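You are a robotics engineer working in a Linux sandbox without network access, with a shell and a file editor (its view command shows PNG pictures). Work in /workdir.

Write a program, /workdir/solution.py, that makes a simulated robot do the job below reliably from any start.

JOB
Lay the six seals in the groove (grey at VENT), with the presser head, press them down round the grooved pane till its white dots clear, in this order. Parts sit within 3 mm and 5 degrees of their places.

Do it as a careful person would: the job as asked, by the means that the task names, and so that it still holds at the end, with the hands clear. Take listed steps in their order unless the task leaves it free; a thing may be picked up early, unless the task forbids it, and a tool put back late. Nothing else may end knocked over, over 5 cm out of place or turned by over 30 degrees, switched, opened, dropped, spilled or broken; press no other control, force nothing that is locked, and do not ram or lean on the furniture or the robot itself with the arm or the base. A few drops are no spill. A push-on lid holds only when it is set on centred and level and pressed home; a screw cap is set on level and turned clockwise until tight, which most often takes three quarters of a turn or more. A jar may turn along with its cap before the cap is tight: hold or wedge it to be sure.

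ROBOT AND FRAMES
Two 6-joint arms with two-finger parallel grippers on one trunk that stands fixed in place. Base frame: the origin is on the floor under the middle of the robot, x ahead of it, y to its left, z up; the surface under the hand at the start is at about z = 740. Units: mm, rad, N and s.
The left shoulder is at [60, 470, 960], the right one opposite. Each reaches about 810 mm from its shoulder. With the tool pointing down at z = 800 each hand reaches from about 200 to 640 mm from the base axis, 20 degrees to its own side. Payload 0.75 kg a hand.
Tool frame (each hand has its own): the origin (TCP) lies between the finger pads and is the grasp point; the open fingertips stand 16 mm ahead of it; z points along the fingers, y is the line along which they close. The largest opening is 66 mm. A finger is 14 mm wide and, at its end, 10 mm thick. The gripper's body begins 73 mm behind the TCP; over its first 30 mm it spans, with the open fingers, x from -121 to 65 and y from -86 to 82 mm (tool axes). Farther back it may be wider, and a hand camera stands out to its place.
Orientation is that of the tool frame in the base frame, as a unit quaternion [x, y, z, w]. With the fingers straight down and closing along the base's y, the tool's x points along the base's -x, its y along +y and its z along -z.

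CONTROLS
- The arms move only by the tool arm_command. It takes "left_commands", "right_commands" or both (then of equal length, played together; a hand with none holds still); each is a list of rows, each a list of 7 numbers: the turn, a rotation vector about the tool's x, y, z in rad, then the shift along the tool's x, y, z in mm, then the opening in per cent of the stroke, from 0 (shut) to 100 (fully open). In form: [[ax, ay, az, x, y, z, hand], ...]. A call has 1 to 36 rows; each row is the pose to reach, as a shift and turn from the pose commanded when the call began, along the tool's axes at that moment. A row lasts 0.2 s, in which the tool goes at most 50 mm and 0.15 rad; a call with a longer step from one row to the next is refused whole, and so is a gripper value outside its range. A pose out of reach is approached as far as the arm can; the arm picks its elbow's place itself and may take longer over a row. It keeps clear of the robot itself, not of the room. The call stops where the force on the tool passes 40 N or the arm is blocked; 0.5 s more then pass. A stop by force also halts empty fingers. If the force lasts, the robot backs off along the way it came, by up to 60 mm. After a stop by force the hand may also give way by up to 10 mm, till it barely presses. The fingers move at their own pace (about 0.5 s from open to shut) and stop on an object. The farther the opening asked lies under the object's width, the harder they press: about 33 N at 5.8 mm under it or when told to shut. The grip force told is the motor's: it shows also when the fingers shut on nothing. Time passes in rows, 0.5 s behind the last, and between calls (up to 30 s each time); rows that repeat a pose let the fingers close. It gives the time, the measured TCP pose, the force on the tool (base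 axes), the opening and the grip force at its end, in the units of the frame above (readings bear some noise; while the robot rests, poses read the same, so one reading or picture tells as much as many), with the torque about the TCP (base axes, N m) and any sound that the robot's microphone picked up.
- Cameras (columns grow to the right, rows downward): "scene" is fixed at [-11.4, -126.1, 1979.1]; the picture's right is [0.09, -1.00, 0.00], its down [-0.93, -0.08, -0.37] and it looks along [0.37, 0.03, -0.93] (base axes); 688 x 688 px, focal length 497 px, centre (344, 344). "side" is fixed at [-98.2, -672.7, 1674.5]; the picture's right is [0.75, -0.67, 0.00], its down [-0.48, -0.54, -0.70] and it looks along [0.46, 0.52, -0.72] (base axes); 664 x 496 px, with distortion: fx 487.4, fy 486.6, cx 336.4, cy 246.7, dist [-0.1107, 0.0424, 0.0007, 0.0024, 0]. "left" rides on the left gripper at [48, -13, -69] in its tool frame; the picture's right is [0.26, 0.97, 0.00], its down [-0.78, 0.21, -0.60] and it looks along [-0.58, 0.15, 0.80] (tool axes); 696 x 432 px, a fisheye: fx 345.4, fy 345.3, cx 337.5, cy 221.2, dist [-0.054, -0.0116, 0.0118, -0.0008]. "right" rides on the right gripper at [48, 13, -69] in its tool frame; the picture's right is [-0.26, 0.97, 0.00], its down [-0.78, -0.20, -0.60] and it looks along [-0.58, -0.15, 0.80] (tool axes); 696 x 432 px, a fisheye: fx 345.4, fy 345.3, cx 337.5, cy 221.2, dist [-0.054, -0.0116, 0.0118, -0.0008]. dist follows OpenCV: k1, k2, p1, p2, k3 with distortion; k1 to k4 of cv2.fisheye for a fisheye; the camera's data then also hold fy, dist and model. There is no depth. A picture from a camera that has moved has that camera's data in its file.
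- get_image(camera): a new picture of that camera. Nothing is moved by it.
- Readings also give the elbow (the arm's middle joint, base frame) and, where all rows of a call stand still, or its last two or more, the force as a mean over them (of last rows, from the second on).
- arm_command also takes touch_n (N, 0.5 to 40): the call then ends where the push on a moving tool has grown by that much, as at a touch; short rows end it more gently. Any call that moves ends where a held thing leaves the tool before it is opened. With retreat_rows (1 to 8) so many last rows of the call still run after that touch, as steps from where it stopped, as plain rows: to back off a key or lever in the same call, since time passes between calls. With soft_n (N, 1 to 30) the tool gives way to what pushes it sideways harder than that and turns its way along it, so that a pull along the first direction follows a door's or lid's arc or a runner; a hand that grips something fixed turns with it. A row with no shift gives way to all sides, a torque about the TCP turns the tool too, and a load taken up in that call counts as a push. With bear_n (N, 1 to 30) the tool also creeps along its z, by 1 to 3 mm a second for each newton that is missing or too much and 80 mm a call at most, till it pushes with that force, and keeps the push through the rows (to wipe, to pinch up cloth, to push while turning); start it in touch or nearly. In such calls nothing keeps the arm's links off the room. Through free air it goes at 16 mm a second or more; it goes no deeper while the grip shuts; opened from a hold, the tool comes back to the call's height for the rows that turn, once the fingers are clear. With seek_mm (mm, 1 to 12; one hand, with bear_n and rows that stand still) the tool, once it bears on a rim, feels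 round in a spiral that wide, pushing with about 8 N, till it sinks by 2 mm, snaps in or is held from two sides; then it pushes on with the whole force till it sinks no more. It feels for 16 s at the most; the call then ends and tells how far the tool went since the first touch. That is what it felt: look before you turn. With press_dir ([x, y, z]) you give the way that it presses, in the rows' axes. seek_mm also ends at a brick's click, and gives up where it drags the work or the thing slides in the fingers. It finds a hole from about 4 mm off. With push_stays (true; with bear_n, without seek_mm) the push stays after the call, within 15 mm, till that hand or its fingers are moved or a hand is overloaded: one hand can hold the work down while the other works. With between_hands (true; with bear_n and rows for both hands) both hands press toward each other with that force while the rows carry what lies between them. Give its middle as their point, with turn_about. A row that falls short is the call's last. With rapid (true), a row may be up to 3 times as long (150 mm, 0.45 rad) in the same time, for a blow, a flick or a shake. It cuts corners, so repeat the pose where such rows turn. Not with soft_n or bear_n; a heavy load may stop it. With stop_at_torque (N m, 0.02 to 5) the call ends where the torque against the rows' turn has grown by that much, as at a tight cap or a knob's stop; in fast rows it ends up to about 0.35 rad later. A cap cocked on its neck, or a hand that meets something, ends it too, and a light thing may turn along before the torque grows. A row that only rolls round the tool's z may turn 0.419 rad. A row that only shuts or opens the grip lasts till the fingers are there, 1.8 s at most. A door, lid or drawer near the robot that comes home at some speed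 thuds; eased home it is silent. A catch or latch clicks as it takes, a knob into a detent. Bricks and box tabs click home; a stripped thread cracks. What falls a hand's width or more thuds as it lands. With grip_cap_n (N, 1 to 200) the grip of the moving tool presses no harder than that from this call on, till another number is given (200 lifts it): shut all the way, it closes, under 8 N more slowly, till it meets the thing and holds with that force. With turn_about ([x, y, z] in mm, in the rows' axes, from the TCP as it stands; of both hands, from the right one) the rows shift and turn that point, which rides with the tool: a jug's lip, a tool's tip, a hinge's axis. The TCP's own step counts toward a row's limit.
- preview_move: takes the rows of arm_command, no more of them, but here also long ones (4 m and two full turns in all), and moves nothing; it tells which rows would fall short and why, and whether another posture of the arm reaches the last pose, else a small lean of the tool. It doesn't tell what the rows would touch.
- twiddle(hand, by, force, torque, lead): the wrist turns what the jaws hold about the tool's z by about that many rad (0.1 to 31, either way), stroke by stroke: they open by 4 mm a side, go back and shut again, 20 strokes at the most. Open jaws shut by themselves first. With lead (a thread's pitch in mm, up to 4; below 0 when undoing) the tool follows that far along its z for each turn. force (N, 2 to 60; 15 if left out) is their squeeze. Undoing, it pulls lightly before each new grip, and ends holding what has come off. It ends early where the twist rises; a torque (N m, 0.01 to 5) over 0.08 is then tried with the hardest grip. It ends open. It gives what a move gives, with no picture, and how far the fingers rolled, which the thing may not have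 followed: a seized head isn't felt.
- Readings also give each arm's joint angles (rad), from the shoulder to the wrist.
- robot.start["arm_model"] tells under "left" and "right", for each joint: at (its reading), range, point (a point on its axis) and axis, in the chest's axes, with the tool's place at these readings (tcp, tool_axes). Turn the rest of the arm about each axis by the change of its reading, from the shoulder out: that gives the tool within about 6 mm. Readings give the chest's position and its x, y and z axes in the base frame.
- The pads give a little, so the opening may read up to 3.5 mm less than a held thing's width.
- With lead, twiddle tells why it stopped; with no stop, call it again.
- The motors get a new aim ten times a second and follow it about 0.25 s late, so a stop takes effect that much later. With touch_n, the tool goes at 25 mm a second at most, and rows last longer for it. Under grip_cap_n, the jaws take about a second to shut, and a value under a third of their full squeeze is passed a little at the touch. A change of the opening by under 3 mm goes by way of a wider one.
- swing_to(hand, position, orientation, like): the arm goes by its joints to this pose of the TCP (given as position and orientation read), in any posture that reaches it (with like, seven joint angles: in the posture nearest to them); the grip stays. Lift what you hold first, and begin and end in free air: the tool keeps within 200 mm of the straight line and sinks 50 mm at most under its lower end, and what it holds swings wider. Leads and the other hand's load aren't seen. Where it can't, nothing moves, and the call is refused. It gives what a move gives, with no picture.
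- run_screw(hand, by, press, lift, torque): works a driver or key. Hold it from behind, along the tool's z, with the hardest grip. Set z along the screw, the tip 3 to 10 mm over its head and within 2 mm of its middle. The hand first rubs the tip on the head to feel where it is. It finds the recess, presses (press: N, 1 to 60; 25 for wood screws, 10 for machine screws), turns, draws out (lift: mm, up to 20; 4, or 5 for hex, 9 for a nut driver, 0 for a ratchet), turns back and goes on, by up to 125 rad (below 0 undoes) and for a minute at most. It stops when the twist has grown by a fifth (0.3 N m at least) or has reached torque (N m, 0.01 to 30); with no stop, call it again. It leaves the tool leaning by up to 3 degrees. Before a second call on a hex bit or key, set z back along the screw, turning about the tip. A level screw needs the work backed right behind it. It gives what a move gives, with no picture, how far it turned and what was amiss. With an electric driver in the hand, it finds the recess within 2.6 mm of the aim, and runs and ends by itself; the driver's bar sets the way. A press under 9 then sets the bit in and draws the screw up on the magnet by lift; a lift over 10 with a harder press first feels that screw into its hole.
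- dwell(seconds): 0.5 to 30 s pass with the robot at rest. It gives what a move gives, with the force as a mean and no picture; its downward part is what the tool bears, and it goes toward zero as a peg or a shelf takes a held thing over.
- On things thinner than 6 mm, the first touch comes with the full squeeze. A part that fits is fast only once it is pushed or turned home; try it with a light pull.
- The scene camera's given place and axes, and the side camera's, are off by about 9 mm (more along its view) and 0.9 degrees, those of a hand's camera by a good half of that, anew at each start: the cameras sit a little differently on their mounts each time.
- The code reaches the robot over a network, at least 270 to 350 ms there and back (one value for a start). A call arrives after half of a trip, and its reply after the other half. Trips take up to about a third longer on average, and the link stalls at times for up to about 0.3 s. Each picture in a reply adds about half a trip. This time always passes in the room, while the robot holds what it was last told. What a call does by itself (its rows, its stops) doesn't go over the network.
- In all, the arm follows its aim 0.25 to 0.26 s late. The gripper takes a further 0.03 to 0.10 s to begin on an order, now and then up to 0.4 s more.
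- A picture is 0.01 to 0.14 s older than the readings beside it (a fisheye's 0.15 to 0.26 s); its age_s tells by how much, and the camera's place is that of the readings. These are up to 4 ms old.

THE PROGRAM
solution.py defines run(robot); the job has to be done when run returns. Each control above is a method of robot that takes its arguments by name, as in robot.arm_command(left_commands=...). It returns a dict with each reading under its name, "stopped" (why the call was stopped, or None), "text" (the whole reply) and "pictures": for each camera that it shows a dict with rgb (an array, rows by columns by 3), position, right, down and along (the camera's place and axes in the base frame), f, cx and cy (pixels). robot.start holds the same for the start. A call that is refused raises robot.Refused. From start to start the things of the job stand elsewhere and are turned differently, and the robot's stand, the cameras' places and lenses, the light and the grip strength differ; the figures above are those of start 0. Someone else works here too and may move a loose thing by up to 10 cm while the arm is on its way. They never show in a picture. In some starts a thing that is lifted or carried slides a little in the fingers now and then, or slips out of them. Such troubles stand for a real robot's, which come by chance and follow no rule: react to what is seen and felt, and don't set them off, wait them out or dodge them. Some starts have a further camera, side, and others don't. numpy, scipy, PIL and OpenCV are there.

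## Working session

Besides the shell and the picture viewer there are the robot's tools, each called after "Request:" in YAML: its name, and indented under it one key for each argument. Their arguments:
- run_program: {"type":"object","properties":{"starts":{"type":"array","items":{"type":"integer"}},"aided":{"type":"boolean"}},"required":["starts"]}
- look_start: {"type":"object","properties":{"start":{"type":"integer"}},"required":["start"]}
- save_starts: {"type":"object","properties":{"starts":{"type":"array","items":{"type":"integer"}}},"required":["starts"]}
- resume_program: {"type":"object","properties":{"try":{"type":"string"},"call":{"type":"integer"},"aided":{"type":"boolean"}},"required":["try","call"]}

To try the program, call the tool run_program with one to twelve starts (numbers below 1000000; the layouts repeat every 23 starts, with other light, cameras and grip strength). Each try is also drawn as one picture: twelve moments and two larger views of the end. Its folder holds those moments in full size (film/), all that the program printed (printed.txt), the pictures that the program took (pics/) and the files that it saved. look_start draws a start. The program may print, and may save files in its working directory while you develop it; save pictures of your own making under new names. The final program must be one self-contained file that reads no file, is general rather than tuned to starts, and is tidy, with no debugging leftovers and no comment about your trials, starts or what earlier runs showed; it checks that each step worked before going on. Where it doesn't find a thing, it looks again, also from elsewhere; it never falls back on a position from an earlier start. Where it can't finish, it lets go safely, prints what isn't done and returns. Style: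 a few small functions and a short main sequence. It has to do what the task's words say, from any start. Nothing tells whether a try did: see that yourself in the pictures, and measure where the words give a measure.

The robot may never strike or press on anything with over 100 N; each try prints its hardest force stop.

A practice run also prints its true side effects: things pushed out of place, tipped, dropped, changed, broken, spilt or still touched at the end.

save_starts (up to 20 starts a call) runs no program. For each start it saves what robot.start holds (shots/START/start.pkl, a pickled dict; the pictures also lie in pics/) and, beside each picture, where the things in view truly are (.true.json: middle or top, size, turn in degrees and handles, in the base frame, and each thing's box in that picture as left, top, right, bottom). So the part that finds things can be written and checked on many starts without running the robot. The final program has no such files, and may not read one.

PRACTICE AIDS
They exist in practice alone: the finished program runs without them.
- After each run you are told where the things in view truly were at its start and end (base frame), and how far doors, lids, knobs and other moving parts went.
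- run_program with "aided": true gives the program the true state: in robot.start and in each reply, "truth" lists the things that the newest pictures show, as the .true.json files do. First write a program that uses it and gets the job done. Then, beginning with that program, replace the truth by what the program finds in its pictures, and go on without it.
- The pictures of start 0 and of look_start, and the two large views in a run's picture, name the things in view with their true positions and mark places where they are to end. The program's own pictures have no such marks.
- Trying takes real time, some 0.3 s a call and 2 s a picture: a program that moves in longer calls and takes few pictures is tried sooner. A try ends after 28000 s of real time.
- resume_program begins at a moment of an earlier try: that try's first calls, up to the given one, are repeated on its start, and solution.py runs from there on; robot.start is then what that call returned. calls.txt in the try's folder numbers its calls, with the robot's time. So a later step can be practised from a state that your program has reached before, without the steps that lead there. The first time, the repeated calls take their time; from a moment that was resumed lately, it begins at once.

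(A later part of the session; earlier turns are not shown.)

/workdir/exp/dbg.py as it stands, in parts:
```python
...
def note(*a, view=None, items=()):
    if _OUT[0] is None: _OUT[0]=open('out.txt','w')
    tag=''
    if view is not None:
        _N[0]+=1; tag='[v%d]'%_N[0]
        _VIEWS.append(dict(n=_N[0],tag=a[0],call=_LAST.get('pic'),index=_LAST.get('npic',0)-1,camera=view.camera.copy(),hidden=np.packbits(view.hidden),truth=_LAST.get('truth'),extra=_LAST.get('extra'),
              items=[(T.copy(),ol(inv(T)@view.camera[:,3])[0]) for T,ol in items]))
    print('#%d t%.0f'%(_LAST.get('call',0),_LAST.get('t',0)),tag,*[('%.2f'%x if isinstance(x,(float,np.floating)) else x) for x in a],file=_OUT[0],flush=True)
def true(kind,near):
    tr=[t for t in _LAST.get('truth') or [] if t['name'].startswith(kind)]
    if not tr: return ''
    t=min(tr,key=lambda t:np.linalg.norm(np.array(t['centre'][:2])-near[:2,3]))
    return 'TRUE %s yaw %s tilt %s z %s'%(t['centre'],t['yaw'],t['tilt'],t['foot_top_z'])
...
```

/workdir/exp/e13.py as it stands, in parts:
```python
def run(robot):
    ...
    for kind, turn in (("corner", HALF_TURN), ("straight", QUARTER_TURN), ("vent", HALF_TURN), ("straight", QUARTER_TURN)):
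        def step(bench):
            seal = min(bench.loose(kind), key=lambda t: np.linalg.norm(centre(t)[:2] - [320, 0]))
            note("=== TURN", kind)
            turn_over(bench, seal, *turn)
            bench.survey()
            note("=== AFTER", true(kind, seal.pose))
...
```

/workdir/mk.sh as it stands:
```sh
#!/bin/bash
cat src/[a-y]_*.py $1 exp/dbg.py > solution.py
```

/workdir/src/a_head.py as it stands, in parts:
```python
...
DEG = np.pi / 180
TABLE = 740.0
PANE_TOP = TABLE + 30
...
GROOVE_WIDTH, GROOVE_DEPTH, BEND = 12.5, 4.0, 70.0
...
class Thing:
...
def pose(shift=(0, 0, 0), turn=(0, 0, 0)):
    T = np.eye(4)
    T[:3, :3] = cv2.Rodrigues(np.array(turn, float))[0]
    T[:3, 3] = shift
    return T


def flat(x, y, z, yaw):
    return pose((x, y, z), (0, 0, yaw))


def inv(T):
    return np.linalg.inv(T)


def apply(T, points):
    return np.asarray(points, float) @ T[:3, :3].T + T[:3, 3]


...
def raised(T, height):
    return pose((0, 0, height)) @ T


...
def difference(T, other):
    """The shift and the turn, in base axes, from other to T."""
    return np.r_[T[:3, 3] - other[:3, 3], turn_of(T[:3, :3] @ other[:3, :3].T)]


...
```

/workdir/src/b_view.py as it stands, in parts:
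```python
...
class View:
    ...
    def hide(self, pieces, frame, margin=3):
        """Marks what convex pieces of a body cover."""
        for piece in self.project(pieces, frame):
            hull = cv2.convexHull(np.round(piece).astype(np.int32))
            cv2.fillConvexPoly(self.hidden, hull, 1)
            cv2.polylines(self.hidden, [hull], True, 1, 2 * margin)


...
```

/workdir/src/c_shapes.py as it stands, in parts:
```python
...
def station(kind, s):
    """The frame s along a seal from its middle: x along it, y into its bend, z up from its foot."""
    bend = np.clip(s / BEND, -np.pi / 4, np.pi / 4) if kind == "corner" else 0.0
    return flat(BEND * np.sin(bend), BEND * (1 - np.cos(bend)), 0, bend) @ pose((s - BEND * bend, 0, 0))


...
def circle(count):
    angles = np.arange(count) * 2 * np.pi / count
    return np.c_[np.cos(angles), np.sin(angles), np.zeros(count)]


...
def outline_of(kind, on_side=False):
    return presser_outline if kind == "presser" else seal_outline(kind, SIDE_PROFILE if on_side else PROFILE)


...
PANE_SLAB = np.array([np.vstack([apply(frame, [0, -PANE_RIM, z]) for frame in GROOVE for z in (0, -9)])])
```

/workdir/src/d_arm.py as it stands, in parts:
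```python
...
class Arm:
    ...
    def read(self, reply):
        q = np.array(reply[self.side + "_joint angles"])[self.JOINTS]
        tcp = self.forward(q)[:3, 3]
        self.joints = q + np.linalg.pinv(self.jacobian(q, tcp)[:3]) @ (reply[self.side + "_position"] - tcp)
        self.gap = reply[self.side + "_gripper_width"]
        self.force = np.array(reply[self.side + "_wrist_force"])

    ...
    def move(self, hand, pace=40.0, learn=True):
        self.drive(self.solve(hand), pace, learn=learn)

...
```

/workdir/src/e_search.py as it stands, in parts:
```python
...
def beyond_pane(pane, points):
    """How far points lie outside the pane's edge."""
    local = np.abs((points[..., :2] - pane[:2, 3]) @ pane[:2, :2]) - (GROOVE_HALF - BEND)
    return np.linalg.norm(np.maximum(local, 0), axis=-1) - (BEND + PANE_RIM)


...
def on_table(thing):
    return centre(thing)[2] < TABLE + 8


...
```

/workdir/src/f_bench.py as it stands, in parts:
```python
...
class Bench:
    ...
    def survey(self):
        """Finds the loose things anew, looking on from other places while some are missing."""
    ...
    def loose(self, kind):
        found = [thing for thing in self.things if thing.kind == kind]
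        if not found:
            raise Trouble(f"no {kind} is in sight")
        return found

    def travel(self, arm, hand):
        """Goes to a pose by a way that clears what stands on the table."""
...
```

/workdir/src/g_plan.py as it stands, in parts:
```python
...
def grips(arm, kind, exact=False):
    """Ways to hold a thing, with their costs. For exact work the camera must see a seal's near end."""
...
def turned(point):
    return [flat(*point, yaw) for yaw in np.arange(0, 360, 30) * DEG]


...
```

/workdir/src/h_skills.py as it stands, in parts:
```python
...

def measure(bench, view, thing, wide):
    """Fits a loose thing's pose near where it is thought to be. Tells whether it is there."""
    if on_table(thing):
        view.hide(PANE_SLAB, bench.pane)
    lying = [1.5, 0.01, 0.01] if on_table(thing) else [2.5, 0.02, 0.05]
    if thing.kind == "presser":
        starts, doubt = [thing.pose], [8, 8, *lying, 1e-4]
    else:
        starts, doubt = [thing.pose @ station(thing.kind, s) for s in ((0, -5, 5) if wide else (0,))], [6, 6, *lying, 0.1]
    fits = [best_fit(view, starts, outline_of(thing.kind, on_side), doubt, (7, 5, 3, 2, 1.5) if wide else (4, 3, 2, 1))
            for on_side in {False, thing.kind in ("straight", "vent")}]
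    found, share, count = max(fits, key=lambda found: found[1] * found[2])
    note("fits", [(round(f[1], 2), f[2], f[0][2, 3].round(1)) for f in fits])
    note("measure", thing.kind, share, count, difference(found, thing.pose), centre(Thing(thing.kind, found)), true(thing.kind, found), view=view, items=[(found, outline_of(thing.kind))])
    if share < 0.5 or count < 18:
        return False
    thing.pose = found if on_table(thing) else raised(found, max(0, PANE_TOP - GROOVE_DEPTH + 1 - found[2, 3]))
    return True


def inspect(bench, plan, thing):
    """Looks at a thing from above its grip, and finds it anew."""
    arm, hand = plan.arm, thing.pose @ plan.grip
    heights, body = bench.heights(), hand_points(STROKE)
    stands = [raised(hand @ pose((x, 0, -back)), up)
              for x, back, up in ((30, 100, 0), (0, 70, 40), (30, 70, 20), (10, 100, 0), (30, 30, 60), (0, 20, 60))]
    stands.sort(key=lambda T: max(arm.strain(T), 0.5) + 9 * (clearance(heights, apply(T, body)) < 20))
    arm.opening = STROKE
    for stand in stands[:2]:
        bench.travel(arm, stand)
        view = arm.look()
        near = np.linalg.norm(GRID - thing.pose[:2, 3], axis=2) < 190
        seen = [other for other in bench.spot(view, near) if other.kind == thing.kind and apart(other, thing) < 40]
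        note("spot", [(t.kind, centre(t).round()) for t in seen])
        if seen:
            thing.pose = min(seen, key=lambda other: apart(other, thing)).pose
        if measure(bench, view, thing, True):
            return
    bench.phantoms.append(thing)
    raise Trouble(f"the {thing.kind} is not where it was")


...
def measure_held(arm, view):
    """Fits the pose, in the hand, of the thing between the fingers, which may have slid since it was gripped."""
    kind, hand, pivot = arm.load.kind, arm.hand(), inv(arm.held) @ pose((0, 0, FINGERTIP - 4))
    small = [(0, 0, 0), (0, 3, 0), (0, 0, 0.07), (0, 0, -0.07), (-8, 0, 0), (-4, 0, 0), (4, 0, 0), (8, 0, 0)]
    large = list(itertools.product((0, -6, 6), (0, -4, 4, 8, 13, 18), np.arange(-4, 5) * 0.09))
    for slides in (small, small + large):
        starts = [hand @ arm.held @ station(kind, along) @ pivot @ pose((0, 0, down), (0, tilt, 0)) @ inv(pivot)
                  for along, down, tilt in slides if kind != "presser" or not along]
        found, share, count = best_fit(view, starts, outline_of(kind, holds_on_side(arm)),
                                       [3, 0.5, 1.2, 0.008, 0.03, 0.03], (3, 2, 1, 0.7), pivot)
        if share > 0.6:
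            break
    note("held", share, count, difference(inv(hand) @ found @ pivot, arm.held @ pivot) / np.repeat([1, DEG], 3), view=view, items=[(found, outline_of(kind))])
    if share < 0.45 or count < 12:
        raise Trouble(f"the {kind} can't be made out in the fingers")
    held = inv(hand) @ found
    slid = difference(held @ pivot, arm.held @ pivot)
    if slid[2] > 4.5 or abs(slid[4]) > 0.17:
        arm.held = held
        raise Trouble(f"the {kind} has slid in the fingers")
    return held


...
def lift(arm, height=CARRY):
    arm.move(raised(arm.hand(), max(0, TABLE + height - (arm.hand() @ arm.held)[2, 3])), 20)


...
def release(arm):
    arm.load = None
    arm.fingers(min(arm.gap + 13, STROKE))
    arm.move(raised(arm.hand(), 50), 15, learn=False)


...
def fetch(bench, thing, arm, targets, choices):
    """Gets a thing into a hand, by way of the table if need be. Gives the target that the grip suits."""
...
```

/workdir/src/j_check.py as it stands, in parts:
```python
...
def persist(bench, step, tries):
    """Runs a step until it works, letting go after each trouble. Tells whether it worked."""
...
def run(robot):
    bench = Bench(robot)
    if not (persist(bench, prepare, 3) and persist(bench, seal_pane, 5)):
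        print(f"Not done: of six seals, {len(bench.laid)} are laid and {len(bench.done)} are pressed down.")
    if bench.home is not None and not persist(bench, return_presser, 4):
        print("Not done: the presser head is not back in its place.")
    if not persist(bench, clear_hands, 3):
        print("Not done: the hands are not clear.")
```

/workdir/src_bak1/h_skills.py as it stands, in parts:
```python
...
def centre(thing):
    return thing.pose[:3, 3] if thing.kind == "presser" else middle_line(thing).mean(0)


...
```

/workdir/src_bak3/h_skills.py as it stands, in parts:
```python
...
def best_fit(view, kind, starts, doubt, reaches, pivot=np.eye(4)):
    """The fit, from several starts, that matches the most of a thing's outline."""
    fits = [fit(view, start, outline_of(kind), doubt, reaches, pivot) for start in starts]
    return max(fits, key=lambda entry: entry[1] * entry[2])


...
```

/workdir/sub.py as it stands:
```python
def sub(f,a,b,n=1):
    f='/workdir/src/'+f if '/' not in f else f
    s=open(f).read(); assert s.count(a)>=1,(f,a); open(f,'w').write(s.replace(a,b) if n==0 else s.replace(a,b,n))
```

View /workdir/v/a.png

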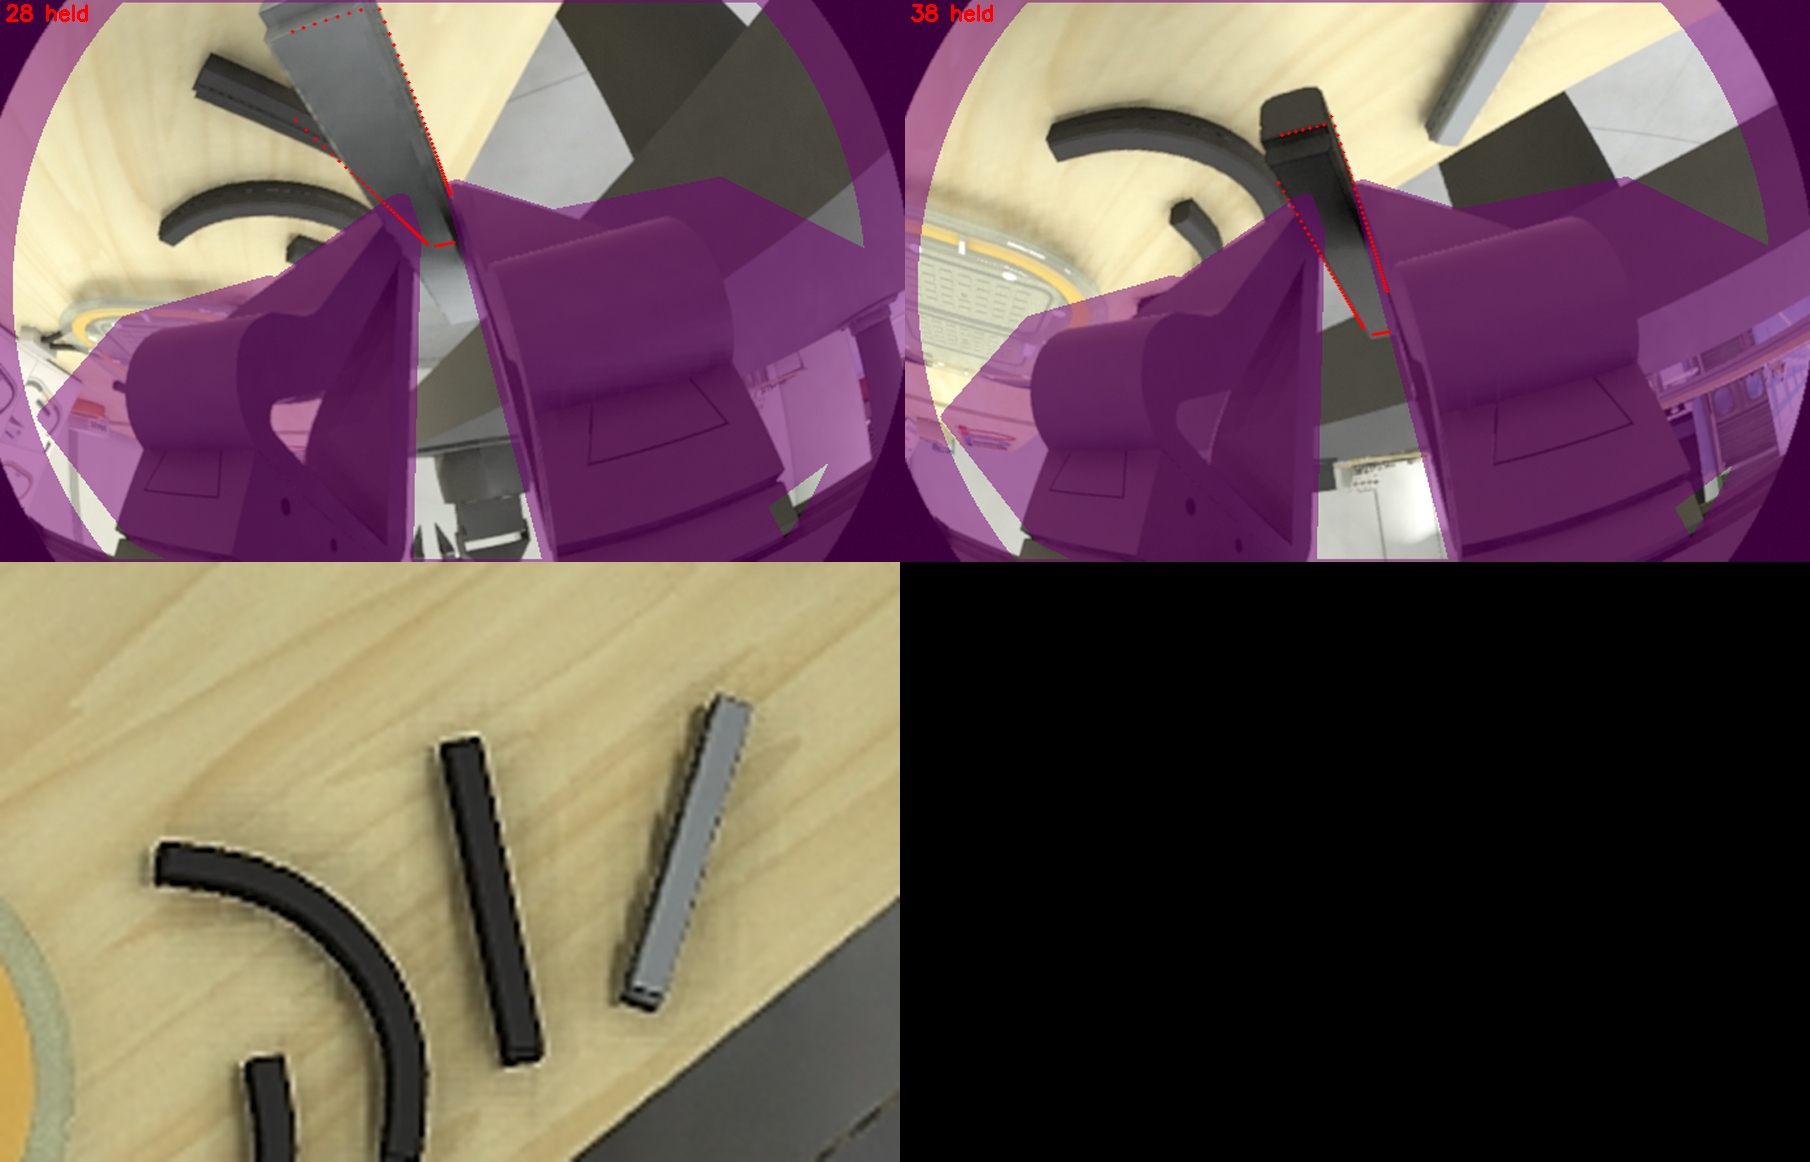

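```bash
cd /workdir && export OMP_NUM_THREADS=1 OPENBLAS_NUM_THREADS=1; python - <<'E'
from sub import sub
s=open('src/h_skills.py').read()
a=s.index('def measure(bench'); b=s.index('def inspect(')
s=s[:a]+'''def fit_loose(view, thing, starts, doubt, reaches):
    """The best fit of a thing, upright or, if it can lie so, on its side: its pose, and the share that matches."""
    fits = [best_fit(view, starts, outline_of(thing.kind, on_side), doubt, reaches)
            for on_side in {False, thing.kind in ("straight", "vent")}]
    found, share, count = max(fits, key=lambda found: found[1] * found[2])
    note("measure", thing.kind, share, count, difference(found, thing.pose), centre(Thing(thing.kind, found)), true(thing.kind, found), view=view, items=[(found, outline_of(thing.kind))])
    return found, share * (count >= 18)


def askew(view, thing):
    """Poses that look alike from the camera, in which a thing rests on the pane, on its edge or on a seal."""
    middle = pose(apply(inv(thing.pose), centre(thing)))
    ray = view.camera[:3, 3] - centre(thing)
    for z, turn in itertools.product(TABLE + np.array([8, 22, 36]), [np.zeros(3), *0.25 * circle(6)]):
        yield pose(ray * (z - centre(thing)[2]) / ray[2]) @ thing.pose @ middle @ pose(turn=turn) @ inv(middle)


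def measure(bench, view, thing, wide):
    """Fits a loose thing's pose near where it is thought to be. Tells whether it is there."""
    bare, spin = view.hidden.copy(), 1e-4 if thing.kind == "presser" else 0.1
    if on_table(thing):
        view.hide(PANE_SLAB, bench.pane)
    lying = [1.5, 0.01, 0.01] if on_table(thing) else [2.5, 0.02, 0.05]
    starts = [thing.pose @ station(thing.kind, s) for s in ((0, -5, 5) if wide else (0,))]
    found, share = fit_loose(view, thing, starts, [6, 6, *lying, spin], (7, 5, 3, 2, 1.5) if wide else (4, 3, 2, 1))
    if wide and share < 0.7:
        view.hidden = bare
        other, better = fit_loose(view, thing, list(askew(view, thing)), [8, 8, 8, 0.15, 0.15, spin], (9, 7, 5, 3, 2, 1.5))
        if better > max(0.75, share + 0.2):
            found, share = other, better
    if share < 0.5:
        return False
    thing.pose = found
    if not on_table(thing) and beyond_pane(bench.pane, centre(thing)) < -10:
        thing.pose = raised(found, max(0, PANE_TOP - GROOVE_DEPTH + 1 - centre(thing)[2]))
    return True


'''+s[b:]
open('src/h_skills.py','w').write(s)
sub('h_skills.py','''    for slides in (small, small + large):
''','''    for slides, enough in ((small, 0.45), (large, 0.7)):
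''')
sub('h_skills.py','''        if share > 0.6:
            break
    note("held", share, count, difference(inv(hand) @ found @ pivot, arm.held @ pivot) / np.repeat([1, DEG], 3), view=view, items=[(found, outline_of(kind))])
    if share < 0.45 or count < 12:
''','''        note("held", share, count, difference(inv(hand) @ found @ pivot, arm.held @ pivot) / np.repeat([1, DEG], 3), view=view, items=[(found, outline_of(kind))])
        if share > enough and count >= 12:
            break
    else:
''')
sub('j_check.py','persist(bench, seal_pane, 5)','persist(bench, seal_pane, 8)')
E
cat > exp/e14.py <<'E'
_job = run
_prepare = prepare
def drop(bench, kind, place):
    arm = bench.arms[0]
    thing = min(bench.loose(kind), key=lambda t: np.linalg.norm(centre(t)[:2] - arm.shoulder[:2]))
    target = fetch(bench, thing, arm, place, grips(arm, kind))
    lift(arm, 90)
    bench.travel(arm, raised(target, 50) @ inv(arm.held))
    arm.move(target @ inv(arm.held), 10)
    release(arm)
    bench.survey()
    note("=== DROPPED", kind, true(kind, target))
def prepare(bench):
    _prepare(bench)
    bench.survey()
    mode = int(bench.robot.start["left_position"][0]) % 2
    def step(bench):
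        P = bench.pane
        drop(bench, "corner", [P @ flat(0, 190, 3, y) for y in (np.pi / 2, -np.pi / 2)])
        drop(bench, "vent", [P @ flat(40, -195, 3, y) for y in (np.pi / 2, -np.pi / 2)])
        presser = bench.loose("presser")[0]
        drop(bench, "presser", turned(apply(P, [0, 0, 3])))
    persist(bench, step, 1)
    note("=== GO")
E
./mk.sh exp/e14.py; sed 's/^    def step(bench):/    def step(bench):\n        for kind, turn in (("corner", HALF_TURN), ("straight", QUARTER_TURN)):\n            turn_over(bench, min(bench.loose(kind), key=lambda t: np.linalg.norm(centre(t)[:2] - [320, 0])), *turn)\n        return/' exp/e14.py > exp/e15.py
```

```text
(no output)
```

Request:
run_program:
  starts: [43,44]
  aided: true

```text
start 43: the program ran to its end; ended at 841 s after 363 calls; force stops 0; side effects: none; picture: runs/025_start43/film.png
truly, at the start (base frame, mm): corner seal middle [408.0, 77.0, 748.0], turned 148.0 degrees; corner seal middle [527.0, 635.0, 748.0], turned 110.0 degrees; corner seal middle [353.0, 534.0, 748.0], turned 174.0 degrees; corner seal middle [336.0, 7.0, 748.0], turned 144.0 degrees; straight seal middle [321.0, -79.0, 748.0], turned -22.0 degrees; vent seal middle [271.0, 632.0, 748.0], turned 16.0 degrees; presser head middle [457.0, -56.0, 769.0], turned -58.0 degrees; grooved pane middle [343.0, 295.0, 766.0], turned -90.0 degrees; seal leaflet middle [691.0, 295.0, 873.0], turned -90.0 degrees
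truly, at the end (base frame, mm): corner seal middle [285.0, 408.0, 774.0], turned 45.0 degrees; corner seal middle [401.0, 408.0, 774.0], turned -46.0 degrees; corner seal middle [285.0, 182.0, 774.0], turned 135.0 degrees; corner seal middle [401.0, 182.0, 774.0], turned -135.0 degrees; straight seal middle [433.0, 294.0, 774.0], turned -90.0 degrees; vent seal middle [253.0, 296.0, 774.0], turned -90.0 degrees; presser head middle [457.0, -55.0, 769.0], turned -61.0 degrees; grooved pane middle [343.0, 295.0, 766.0], turned -90.0 degrees
Trouble in step: the corner is not where it was

start 44: the program ran to its end; ended at 1268 s after 524 calls; force stops 0; side effects: none; picture: runs/025_start44/film.png
truly, at the start (base frame, mm): corner seal middle [451.0, 66.0, 748.0], turned -72.0 degrees; corner seal middle [538.0, 515.0, 748.0], turned -23.0 degrees; corner seal middle [330.0, 504.0, 748.0], turned 17.0 degrees; corner seal middle [275.0, 151.0, 748.0], turned 105.0 degrees; straight seal middle [337.0, -12.0, 748.0], turned 34.0 degrees; vent seal middle [345.0, 648.0, 748.0], turned -123.0 degrees; presser head middle [594.0, -32.0, 769.0], turned -162.0 degrees; grooved pane middle [413.0, 295.0, 766.0], turned -90.0 degrees; seal leaflet middle [762.0, 295.0, 873.0], turned -90.0 degrees
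truly, at the end (base frame, mm): corner seal middle [356.0, 408.0, 774.0], turned 45.0 degrees; corner seal middle [472.0, 408.0, 774.0], turned -46.0 degrees; corner seal middle [471.0, 182.0, 774.0], turned -135.0 degrees; corner seal middle [355.0, 182.0, 774.0], turned 135.0 degrees; straight seal middle [503.0, 296.0, 774.0], turned 90.0 degrees; vent seal middle [323.0, 295.0, 774.0], turned 90.0 degrees; presser head middle [594.0, -34.0, 769.0], turned -163.0 degrees; grooved pane middle [413.0, 295.0, 766.0], turned -90.0 degrees
Trouble in step: no way was found to take the presser
Trouble in seal_pane: the vent is not where it was
Trouble in seal_pane: the vent can't be made out in the fingers
```

```bash
cd /workdir && export OMP_NUM_THREADS=1 OPENBLAS_NUM_THREADS=1; sed -n '/survey/,/=== SLOT 0/p' runs/025_start43/out.txt | grep -v "   drive" | cut -c1-220 | head -20; echo; sed -n '/=== DROPPED/,/=== SLOT 0/p' runs/025_start44/out.txt | grep -v "   drive" | cut -c1-260; grep -B12 -A3 "TROUBLE the vent can" runs/025_start44/out.txt | grep -v "   drive"| cut -c1-200
```

```text
#32 t91  survey [('corner', [525.0, 618.0, 740.0]), ('corner', [334.0, 10.0, 740.0]), ('corner', [403.0, 76.0, 740.0]), ('corner', [361.0, 520.0, 740.0]), ('straight', [321.0, -69.0, 740.0]), ('vent', [285.0, 621.0, 740.
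#34 t109  spot [('corner', array([360., 529., 740.]))]
#34 t109 [v11] measure corner 1.00 110 [-4.33 -0.03  0.19 -0.    0.   -0.1 ] [356.89 528.53 740.17] TRUE [353.0, 534.0, 748.0] yaw 174.0 tilt 0 z [740.0, 755.0]
#34 t109  PLAN corner left 0.00 [-0.  0. 22.] lean 0.00 36.00 [347. 484. 773.]
#36 t112 [v12] measure corner 0.00 0 [0. 0. 0. 0. 0. 0.] [356.89 528.53 740.17] TRUE [381.0, 495.0, 748.0] yaw -179.0 tilt 0 z [740.0, 756.0]
#36 t112  TROUBLE the corner is not where it was
#36 t112  === GO
#40 t121  survey [('corner', [392.0, 481.0, 740.0]), ('corner', [525.0, 618.0, 740.0]), ('corner', [334.0, 10.0, 740.0]), ('corner', [403.0, 76.0, 740.0]), ('straight', [321.0, -69.0, 740.0]), ('vent', [285.0, 621.0, 740
#40 t121  === SLOT 0
#344 t797  survey [('presser', [273.0, 12.0, 740.0])] {}
#347 t807  spot [('presser', array([267.,   6., 740.]))]
#347 t807 [v113] measure presser 0.91 79 [ 4.86 -2.99 -0.35 -0.    0.    0.  ] [271.86   3.01 739.65] TRUE [269.0, 6.0, 769.0] yaw -61.0 tilt 0 z [740.0, 798.0]
#347 t807  PLAN presser right 0.00 [ 0. -0. 30.] lean 0.00 55.40 [461. -59. 742.]
#349 t810 [v114] measure presser 0.91 82 [ 0.69  0.52  0.5   0.    0.   -0.  ] [272.55   3.52 740.15] TRUE [269.0, 6.0, 769.0] yaw -61.0 tilt 0 z [740.0, 798.0]
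#352 t817  gripped 31.00 [-1.15  2.22  1.8 ]
#354 t819 [v115] held 0.74 40 [ 0.22 -0.15  0.02  0.88 -1.58 -0.27]
#356 t823 [v116] held 0.74 40 [ 0.23 -0.12  0.01  0.88 -1.64 -0.26]
#363 t840  survey [('presser', [447.0, -48.0, 740.0])] {}

#50 t147  === DROPPED corner TRUE [402.0, 486.0, 769.0] yaw -96.0 tilt 19 z [739.0, 798.0]
#52 t155  spot [('vent', array([336., 648., 740.]))]
#52 t155 [v14] measure vent 1.00 84 [ 1.09  2.49  0.34  0.   -0.    0.08] [337.09 650.49 740.34] TRUE [345.0, 648.0, 748.0] yaw -123.0 tilt 0 z [740.0, 755.0]
#52 t155  PLAN vent left 0.00 [-0.  0. 22.] lean 0.00 36.00 [447. 102. 773.]
#54 t159 [v15] measure vent 1.00 82 [-0.31 -0.6   0.94  0.   -0.   -0.  ] [336.78 649.89 741.28] TRUE [345.0, 648.0, 748.0] yaw -123.0 tilt 0 z [740.0, 755.0]
#58 t166  gripped 10.80 [-1.15 -0.05 -0.47]
#60 t168 [v16] held 0.98 53 [ 0.06 -0.03  1.72  0.04 -0.37  0.11]
#68 t191  survey [('corner', [535.0, 519.0, 740.0]), ('corner', [258.0, 155.0, 740.0]), ('corner', [404.0, 492.0, 740.0]), ('corner', [444.0, 69.0, 740.0]), ('straight', [327.0, -12.0, 740.0]), ('presser', [585.0, -36.0, 740.0])] {'vent': 1}
#69 t191  survey [('corner', [534.0, 517.0, 740.0]), ('corner', [264.0, 152.0, 740.0]), ('corner', [450.0, 69.0, 740.0]), ('straight', [330.0, -12.0, 740.0]), ('corner', [404.0, 490.0, 740.0]), ('vent', [474.0, 159.0, 740.0]), ('presser', [591.0, -33.0, 740.0]
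#69 t191  === DROPPED vent TRUE [447.0, 101.0, 766.0] yaw -103.0 tilt 23 z [739.0, 793.0]
#69 t191  TROUBLE no way was found to take the presser
#69 t191  === GO
#70 t191  survey [('corner', [535.0, 519.0, 740.0]), ('corner', [258.0, 155.0, 740.0]), ('corner', [404.0, 492.0, 740.0]), ('corner', [444.0, 69.0, 740.0]), ('straight', [327.0, -12.0, 740.0]), ('corner', [771.0, -231.0, 740.0])] {'presser': 1, 'vent': 1}
#71 t191  survey [('corner', [534.0, 517.0, 740.0]), ('corner', [264.0, 152.0, 740.0]), ('corner', [450.0, 69.0, 740.0]), ('straight', [330.0, -12.0, 740.0]), ('corner', [404.0, 490.0, 740.0]), ('vent', [474.0, 159.0, 740.0])] {'presser': 1}
#74 t224  survey [('corner', [264.0, 152.0, 740.0]), ('straight', [330.0, -12.0, 740.0]), ('corner', [450.0, 73.0, 740.0]), ('straight', [450.0, 102.0, 740.0])] {'presser': 1}
#76 t229  survey [('corner', [264.0, 150.0, 740.0])] {'presser': 1}
#78 t234  survey [('corner', [413.0, 494.0, 740.0])] {'presser': 1}
#80 t238  survey [('straight', [417.0, 516.0, 740.0]), ('corner', [335.0, 411.0, 740.0])] {'presser': 1}
#82 t243  survey [] {'presser': 1}
#85 t251  survey [('corner', [447.0, 69.0, 740.0]), ('vent', [468.0, 165.0, 740.0])] {'presser': 1}
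#87 t256  survey [('corner', [426.0, 123.0, 740.0])] {'presser': 1}
#89 t261  survey [('corner', [398.0, 492.0, 740.0]), ('corner', [534.0, 511.0, 740.0])] {'presser': 1}
#91 t266  survey [('corner', [530.0, 525.0, 740.0]), ('straight', [411.0, 489.0, 740.0])] {'presser': 1}
#93 t271  survey [] {'presser': 1}
#96 t279  survey [('presser', [597.0, -39.0, 740.0])] {}
#96 t279  === SLOT 0
#260 t647  spot [('vent', array([417., 108., 740.]))]
#260 t647 [v67] measure vent 0.90 54 [-0.26  0.98 -0.18  0.   -0.   -0.  ] [416.74 108.98 739.82] TRUE [420.0, 105.0, 769.0] yaw -111.0 tilt 27 z [739.0, 800.0]
#260 t647  PLAN vent left 0.13 [-8.  0. 22.] lean 0.00 36.00 [317. 296. 766.]
#262 t652 [v68] measure vent 0.67 43 [-4.37 -1.51 -0.47  0.    0.    0.09] [412.37 107.47 739.35] TRUE [420.0, 105.0, 769.0] yaw -111.0 tilt 27 z [739.0, 800.0]
#265 t658  gripped 11.10 [-0.04  1.07 -0.66]
#268 t663 [v69] held 0.42 26 [-1.24  1.35 -1.15 -0.03  0.42 -2.67]
#268 t663 [v70] held 0.55 29 [ 0.96  0.86 -5.   -0.8  20.57 -4.06]
#268 t663  TROUBLE the vent can't be made out in the fingers
#271 t672 [v71] held 0.45 29 [-1.22  1.39 -1.17  0.04 -3.54 -2.28]
```

```bash
cd /workdir && wc -l src/* && cat mk.sh && cat src/a_head.py src/b_view.py src/c_shapes.py
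```

```text
   91 src/a_head.py
  103 src/b_view.py
  150 src/c_shapes.py
  200 src/d_arm.py
  157 src/e_search.py
  200 src/f_bench.py
  118 src/g_plan.py
  303 src/h_skills.py
   62 src/i_turn.py
  174 src/j_check.py
 1558 total
#!/bin/bash
cat src/[a-y]_*.py $1 exp/dbg.py > solution.py
"""Lays six seals in the groove of a pane and presses them down with the presser head.

The fixed camera finds the things. Each hand's camera then measures them by fitting
their outlines, and the same fits calibrate the arms. Units: mm and rad. Poses are 4 x 4.
"""
import itertools
from collections import Counter
from contextlib import suppress
from dataclasses import dataclass

import cv2
import numpy as np
from scipy.ndimage import gaussian_filter1d
from scipy.optimize import least_squares
from scipy.spatial.transform import Rotation

DEG = np.pi / 180
TABLE = 740.0
PANE_TOP = TABLE + 30
GROOVE_HALF = np.array([90.0, 145.0])   # of the groove's middle line
GROOVE_WIDTH, GROOVE_DEPTH, BEND = 12.5, 4.0, 70.0
PANE_RIM = 19.0                         # from that line to the pane's edge
SEAL_HEIGHT = 15.5
HALF_LENGTH = {"corner": 74.0, "straight": 54.0, "vent": 54.0}
DISC_RADIUS, DISC_TOP, KNOB_RADIUS, KNOB_TOP = 28.0, 12.0, 15.7, 58.0
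PLATFORM_FRONT, PLATFORM_TOP = 178.0, 838.0     # of the robot's own body, with the room it keeps round it
FINGERTIP = 16.0                        # ahead of the TCP
STROKE = 66.0
CARRY = 68.0                            # things are carried this high above the table
PRESS_FORCE = 12.0                      # N
SIGNS = list(itertools.product((1, -1), repeat=2))
DOTS = np.array([[[sx * 71.5, sy * 94.8, 0], [sx * 31.9, sy * 128.9, 0]] for sx, sy in SIGNS]
                + [[[x, 30, 0], [x, -30, 0]] for x in (75.5, -75.5)])    # two by each seal, in the pane's frame


class Trouble(Exception):
    """A step did not work."""


@dataclass(eq=False)
class Thing:
    kind: str
    pose: np.ndarray


# ---------------------------------------------------------------- poses

def pose(shift=(0, 0, 0), turn=(0, 0, 0)):
    T = np.eye(4)
    T[:3, :3] = cv2.Rodrigues(np.array(turn, float))[0]
    T[:3, 3] = shift
    return T


def flat(x, y, z, yaw):
    return pose((x, y, z), (0, 0, yaw))


def inv(T):
    return np.linalg.inv(T)


def apply(T, points):
    return np.asarray(points, float) @ T[:3, :3].T + T[:3, 3]


def turn_of(T):
    return Rotation.from_matrix(T[:3, :3]).as_rotvec()


def yaw_of(T):
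    return np.arctan2(T[1, 0], T[0, 0])


def raised(T, height):
    return pose((0, 0, height)) @ T


def unit(v):
    return v / (np.linalg.norm(v, axis=-1, keepdims=True) + 1e-12)


def difference(T, other):
    """The shift and the turn, in base axes, from other to T."""
    return np.r_[T[:3, 3] - other[:3, 3], turn_of(T[:3, :3] @ other[:3, :3].T)]


def angle_about(axis, a, b):
    return np.arctan2(axis @ np.cross(a, b), a @ b - (a @ axis) * (b @ axis))


# ---------------------------------------------------------------- pictures

class View:
    """A picture with its lens and the camera's pose."""

    def __init__(self, picture):
        self.rgb = cv2.GaussianBlur(picture["rgb"].astype(np.float32), (0, 0), 0.7)
        u, _, v = np.linalg.svd(np.array([picture[k] for k in ("right", "down", "along")]).T)
        self.camera = pose(picture["position"])
        self.camera[:3, :3] = u @ v
        self.focal = np.array([picture["f"], picture.get("fy", picture["f"])])
        self.centre = np.array([picture["cx"], picture["cy"]])
        self.model, self.dist = picture.get("model"), picture.get("dist")
        self.hidden = np.ones(self.rgb.shape[:2], np.uint8)
        self.hidden[2:-2, 2:-2] = 0
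        if self.model == "fisheye":
            rows, cols = np.indices(self.hidden.shape)
            self.hidden[np.hypot(cols - self.centre[0], rows - self.centre[1]) > 0.95 * self.focal[0]] = 1

    def project(self, points, frame=np.eye(4)):
        q = apply(inv(self.camera) @ frame, points)
        if self.model == "fisheye":
            r = np.hypot(q[..., 0], q[..., 1]) + 1e-9
            t = np.minimum(np.arctan2(r, q[..., 2]), 1.4)
            xy = q[..., :2] * (t * np.polyval([*self.dist[::-1], 1], t * t) / r)[..., None]
        else:
            xy = q[..., :2] / np.maximum(q[..., 2:], 1.0)
            if self.model == "radial":
                r2 = np.minimum((xy ** 2).sum(-1, keepdims=True), 2.0)
                xy = xy * (1 + self.dist[0] * r2 + self.dist[1] * r2 ** 2)
        return xy * self.focal + self.centre

    def sample(self, pixels):
        """Colours at a 2D array of pixel positions, and which of them are in plain sight."""
        at = pixels.astype(np.float32)
        hidden = cv2.remap(self.hidden, at, None, cv2.INTER_NEAREST, borderValue=1)
        return cv2.remap(self.rgb, at, None, cv2.INTER_LINEAR), hidden == 0

    def hide(self, pieces, frame, margin=3):
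        """Marks what convex pieces of a body cover."""
        for piece in self.project(pieces, frame):
            hull = cv2.convexHull(np.round(piece).astype(np.int32))
            cv2.fillConvexPoly(self.hidden, hull, 1)
            cv2.polylines(self.hidden, [hull], True, 1, 2 * margin)


def find_edges(view, frame, outline, reach):
    """Looks across each outline point for the step in colour that belongs to it."""
    points, tangents, outward, colour = outline
    at = view.project(points, frame)
    along = view.project(points + 0.1 * tangents, frame) - at
    out = view.project(points + 0.1 * outward, frame) - at
    normals = unit(along[:, ::-1] * [1, -1])
    scale = (normals * out).sum(1) / 0.1
    normals *= np.sign(scale)[:, None]
    span = np.maximum(reach * np.abs(scale), 2.0)
    steps = np.arange(-span.max() - 3, span.max() + 3, 0.5)
    rgb, seen = view.sample(at[:, None] + steps[None, :, None] * normals[:, None])
    drop = -2 * gaussian_filter1d((rgb * colour[:, None]).sum(2), 1.5, axis=1, order=1)
    seen = cv2.erode(seen.astype(np.uint8), np.ones((1, 7), np.uint8)) > 0
    score = drop * seen * np.maximum(1 - 0.5 * (steps / span[:, None]) ** 2, 0) * (abs(steps) < span[:, None])
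    score[:, 1:-1] *= (drop[:, 1:-1] >= drop[:, :-2]) & (drop[:, 1:-1] >= drop[:, 2:])
    rows, best = np.arange(len(at)), np.clip(score.argmax(1), 1, len(steps) - 2)
    a, b, c = (drop[rows, best + k] for k in (-1, 0, 1))
    offset = steps[best] + 0.25 * np.clip((a - c) / np.minimum(a - 2 * b + c, -1e-6), -1, 1)
    in_sight = seen[:, len(steps) // 2]
    return at + offset[:, None] * normals, normals, score[rows, best] > 2.5, in_sight


def fit(view, start, outline_of, doubt, reaches, pivot=np.eye(4)):
    """Fits a body's pose to the edges in a picture.

    doubt tells how far each of the six coordinates (about pivot) may differ from start.
    A seventh one allows for blur, which shifts all edges outward or inward alike.
    Gives the pose, the share of the outline in sight that matches, and its number of points.
    """
    doubt, x = np.r_[doubt, 0.5], np.zeros(7)

    def placed(x):
        return start @ pivot @ pose(x[:3], x[3:6]) @ inv(pivot)

    for reach in reaches:
        outline = outline_of(inv(placed(x * doubt)) @ view.camera[:, 3])
        edges, normals, found, in_sight = find_edges(view, placed(x * doubt), outline, reach)

        def misses(x):
            gap = view.project(outline[0][found], placed(x * doubt)) - edges[found]
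            return (gap * normals[found]).sum(1) + x[6] * doubt[6]

        for _ in range(6):
            r = misses(x)
            slope = np.array([misses(x + 1e-3 * e) - r for e in np.eye(7)]).T / 1e-3
            weight = 1 / (1 + (r / max(0.6, 0.5 * reach)) ** 2)
            x = x - np.linalg.solve(slope.T * weight @ slope + np.eye(7), slope.T @ (weight * r) + x)
    matched = int((np.abs(misses(x)) < 1.0).sum())
    return placed(x * doubt), matched / max(in_sight.sum(), matched, 1), matched


def best_fit(view, starts, *how):
    """The fit, from several starts, that matches the most of an outline."""
    return max((fit(view, start, *how) for start in starts), key=lambda found: found[1] * found[2])


# ---------------------------------------------------------------- shapes
# An outline is: points, tangents, outward directions, and a colour mix that is higher inside.

ORANGE, WHITE, DARK = np.array([1.0, 0, -1]), np.array([0, 0, 1.0]), np.array([-1.0, 0, 0])
GREY, BLUE, METAL = np.array([-1.2, -0.8, 1.7]), np.array([-1.0, 0, 0.6]), np.array([-1.0, 0, 1.3])
UP = np.array([0, 0, 1.0])
PROFILE = np.array([[5.2, 0], [6, 4.5], [6, 13], [5.3, 14.8], [3.5, SEAL_HEIGHT]])
SIDE_PROFILE = np.array([[6, 0], [SEAL_HEIGHT / 2, 1.6], [SEAL_HEIGHT / 2, 10.4], [6, 12]])     # of a seal on its side
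# A finger on the tool's +y side, from its pad: three edges of its silhouette, and its hull.
FINGER_EDGES = np.array([[[3.0, 0, 16], [-3.0, 0, 16]], [[5.4, 3.0, 14], [11.1, 14.9, -14]],
                         [[-5.3, 0.1, 14], [-15.6, 3.0, -14]]])
FINGER_HULL = np.array([
    [[4.7, 0, 16], [5.1, 2.1, 16], [-4.6, 0, 16], [-4.6, 2, 16], [15.3, 5, -34], [15.3, 23.5, -34],
     [-38, 9.3, -75], [-20, 45, -75]],
    [[16, 7, -32], [16, 35, -32], [24, 7, -41], [24, 35, -41], [24, 9, -60], [24, 45, -60],
     [-30, 10, -75], [-20, 70, -60]]])


def joined(parts):
    columns = zip(*(np.broadcast_arrays(*map(np.atleast_2d, part)) for part in parts))
    return [np.vstack(column) for column in columns]


def station(kind, s):
    """The frame s along a seal from its middle: x along it, y into its bend, z up from its foot."""
    bend = np.clip(s / BEND, -np.pi / 4, np.pi / 4) if kind == "corner" else 0.0
    return flat(BEND * np.sin(bend), BEND * (1 - np.cos(bend)), 0, bend) @ pose((s - BEND * bend, 0, 0))


STATIONS = {kind: np.array([station(kind, s) for s in np.linspace(-half, half, int(half / 1.5) + 1)])
            for kind, half in HALF_LENGTH.items()}


def make_slots():
    """The seals' places in the pane's frame, in the leaflet's order. VENT is at -x."""
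    middle = GROOVE_HALF - BEND * (1 - np.sqrt(0.5))
    slots = [("corner", flat(*middle * (sx, sy), -GROOVE_DEPTH, np.arctan2(sx, -sy))) for sx, sy in SIGNS]
    return slots + [("straight", flat(GROOVE_HALF[0], 0, -GROOVE_DEPTH, np.pi / 2)),
                    ("vent", flat(-GROOVE_HALF[0], 0, -GROOVE_DEPTH, -np.pi / 2))]


SLOTS = make_slots()
GROOVE = np.concatenate([slot @ STATIONS[kind][2:-2:2] for kind, slot in SLOTS])


def circle(count):
    angles = np.arange(count) * 2 * np.pi / count
    return np.c_[np.cos(angles), np.sin(angles), np.zeros(count)]


def pane_outline(eye=None):
    """The groove's two edges, the white dots and the white dividers."""
    middle, along, inward = GROOVE[:, :3, 3], GROOVE[:, :3, 0], GROOVE[:, :3, 1]
    parts = [(middle + side * GROOVE_WIDTH / 2 * inward, along, side * inward, ORANGE) for side in (1, -1)]
    parts += [(dot + 4.5 * circle(12), np.cross(UP, circle(12)), circle(12), WHITE) for dot in DOTS.reshape(-1, 3)]
    for (kind, slot), end in itertools.product(SLOTS, (1, -1)):
        wall = slot @ station(kind, end * (HALF_LENGTH[kind] - 1))
        across = [[0, y, GROOVE_DEPTH - 0.4] for y in (-4.5, -1.5, 1.5, 4.5)]
        parts.append((apply(wall, across), wall[:3, 1], -end * wall[:3, 0], WHITE))
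    return joined(parts)


PANE_OUTLINE = pane_outline()


def sections(kind, profile=PROFILE):
    """The corners of a seal's cross-section at each of its stations."""
    corners = [[0, side * y, z] for y, z in profile for side in (1, -1)]
    return np.array([apply(frame, corners) for frame in STATIONS[kind]])


def seal_pieces(kind):
    rings = sections(kind)
    return np.concatenate([rings[:-1], rings[1:]], axis=1)


def seal_outline(kind, profile=PROFILE):
    """Gives the function that tells a seal's silhouette as seen from an eye: outer side, inner side, ends."""
    frames, rings, colour = STATIONS[kind], sections(kind, profile)[1:-1], GREY if kind == "vent" else DARK

    def outline(eye):
        along, rays = frames[1:-1, :3, 0], unit(rings - eye[:3])
        across = unit(np.cross(along, rays.mean(1)))
        spread = (rays * across[:, None]).sum(2)
        parts = [(rings[np.arange(len(rings)), (side * spread).argmax(1)], along, side * across, colour)
                 for side in (1, -1)]
        for end, frame in ((-1, frames[0]), (1, frames[-1])):
            if end * apply(inv(frame), eye[:3])[0] < 0:
                top = apply(frame, [[0, y, profile[-1, 1]] for y in np.linspace(-3, 3, 7)])
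            else:
                top = apply(frame, [[0, y, profile[1, 1]] for y in np.linspace(-4, 4, 7)])
            parts.append((top, frame[:3, 1], end * frame[:3, 0], colour))
        return joined(parts)

    return outline


def presser_outline(eye):
    """The blue knob's silhouette and the top rim of the disc."""
    ring, ahead = circle(40), unit(eye[:3] * [1, 1, 0])
    grazing = KNOB_RADIUS / max(np.hypot(*eye[:2]), KNOB_RADIUS + 1)
    facing = ring @ ahead
    near, far, rim = ring[facing > grazing + 0.1], ring[facing < grazing - 0.1], ring[facing > -0.3]
    parts = [(KNOB_RADIUS * near + DISC_TOP * UP, np.cross(UP, near), near, BLUE),
             ((KNOB_RADIUS - 0.5) * far + (KNOB_TOP - 0.5) * UP, np.cross(UP, far), far, BLUE),
             (DISC_RADIUS * rim + (DISC_TOP - 0.3) * UP, np.cross(UP, rim), rim, METAL)]
    for side in (1, -1):
        out = pose(turn=UP * side * np.arccos(grazing))[:3, :3] @ ahead
        parts.append((KNOB_RADIUS * out + np.linspace(DISC_TOP + 2, KNOB_TOP - 3, 14)[:, None] * UP, UP, out, BLUE))
    return joined(parts)


def finger_outline(gap):
    parts = []
    for side in (1, -1):
        for (a, b), outward in zip((FINGER_EDGES + [0, gap / 2, 0]) * [1, side, 1], (-1, 1, -1)):
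            points = np.linspace(a, b, 4 + int(np.linalg.norm(b - a) / 3))
            parts.append((points, unit(b - a), [0, outward * side, max(outward, 0)], DARK))
    return lambda eye: joined(parts)


def finger_pieces(gap):
    return np.concatenate([(FINGER_HULL + [0, gap / 2, 0]) * [1, side, 1] for side in (1, -1)])


def hand_points(gap):
    """Points on the fingers, the gripper's body and the camera, to keep them clear of things."""
    finger = [[x * (7 + 0.25 * rise), side * (gap / 2 + y * (10 + 0.27 * rise)), FINGERTIP - rise]
              for rise in (0, 5, 10, 15, 20, 25, 30, 36, 42, 50, 65) for x in (-1, 0, 1) for y in (0, 1) for side in (1, -1)]
    body = [[x, y, z] for x in np.linspace(-121, 65, 7) for y in np.linspace(-86, 82, 7) for z in (-73, -105)
            if min(abs(x), abs(y)) < 36]
    return np.array(finger + body + [[x, y, -55] for x in (30, 70) for y in (-30, 0, 30)])


def width_of(kind):
    return 2 * (KNOB_RADIUS if kind == "presser" else PROFILE[:, 0].max())


def outline_of(kind, on_side=False):
    return presser_outline if kind == "presser" else seal_outline(kind, SIDE_PROFILE if on_side else PROFILE)


def pieces_of(kind):
    if kind != "presser":
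        return seal_pieces(kind)
    return np.array([np.vstack([radius * circle(16), radius * circle(16) + top * UP])
                     for radius, top in ((DISC_RADIUS, DISC_TOP), (KNOB_RADIUS, KNOB_TOP))])


PANE_SLAB = np.array([np.vstack([apply(frame, [0, -PANE_RIM, z]) for frame in GROOVE for z in (0, -9)])])
```

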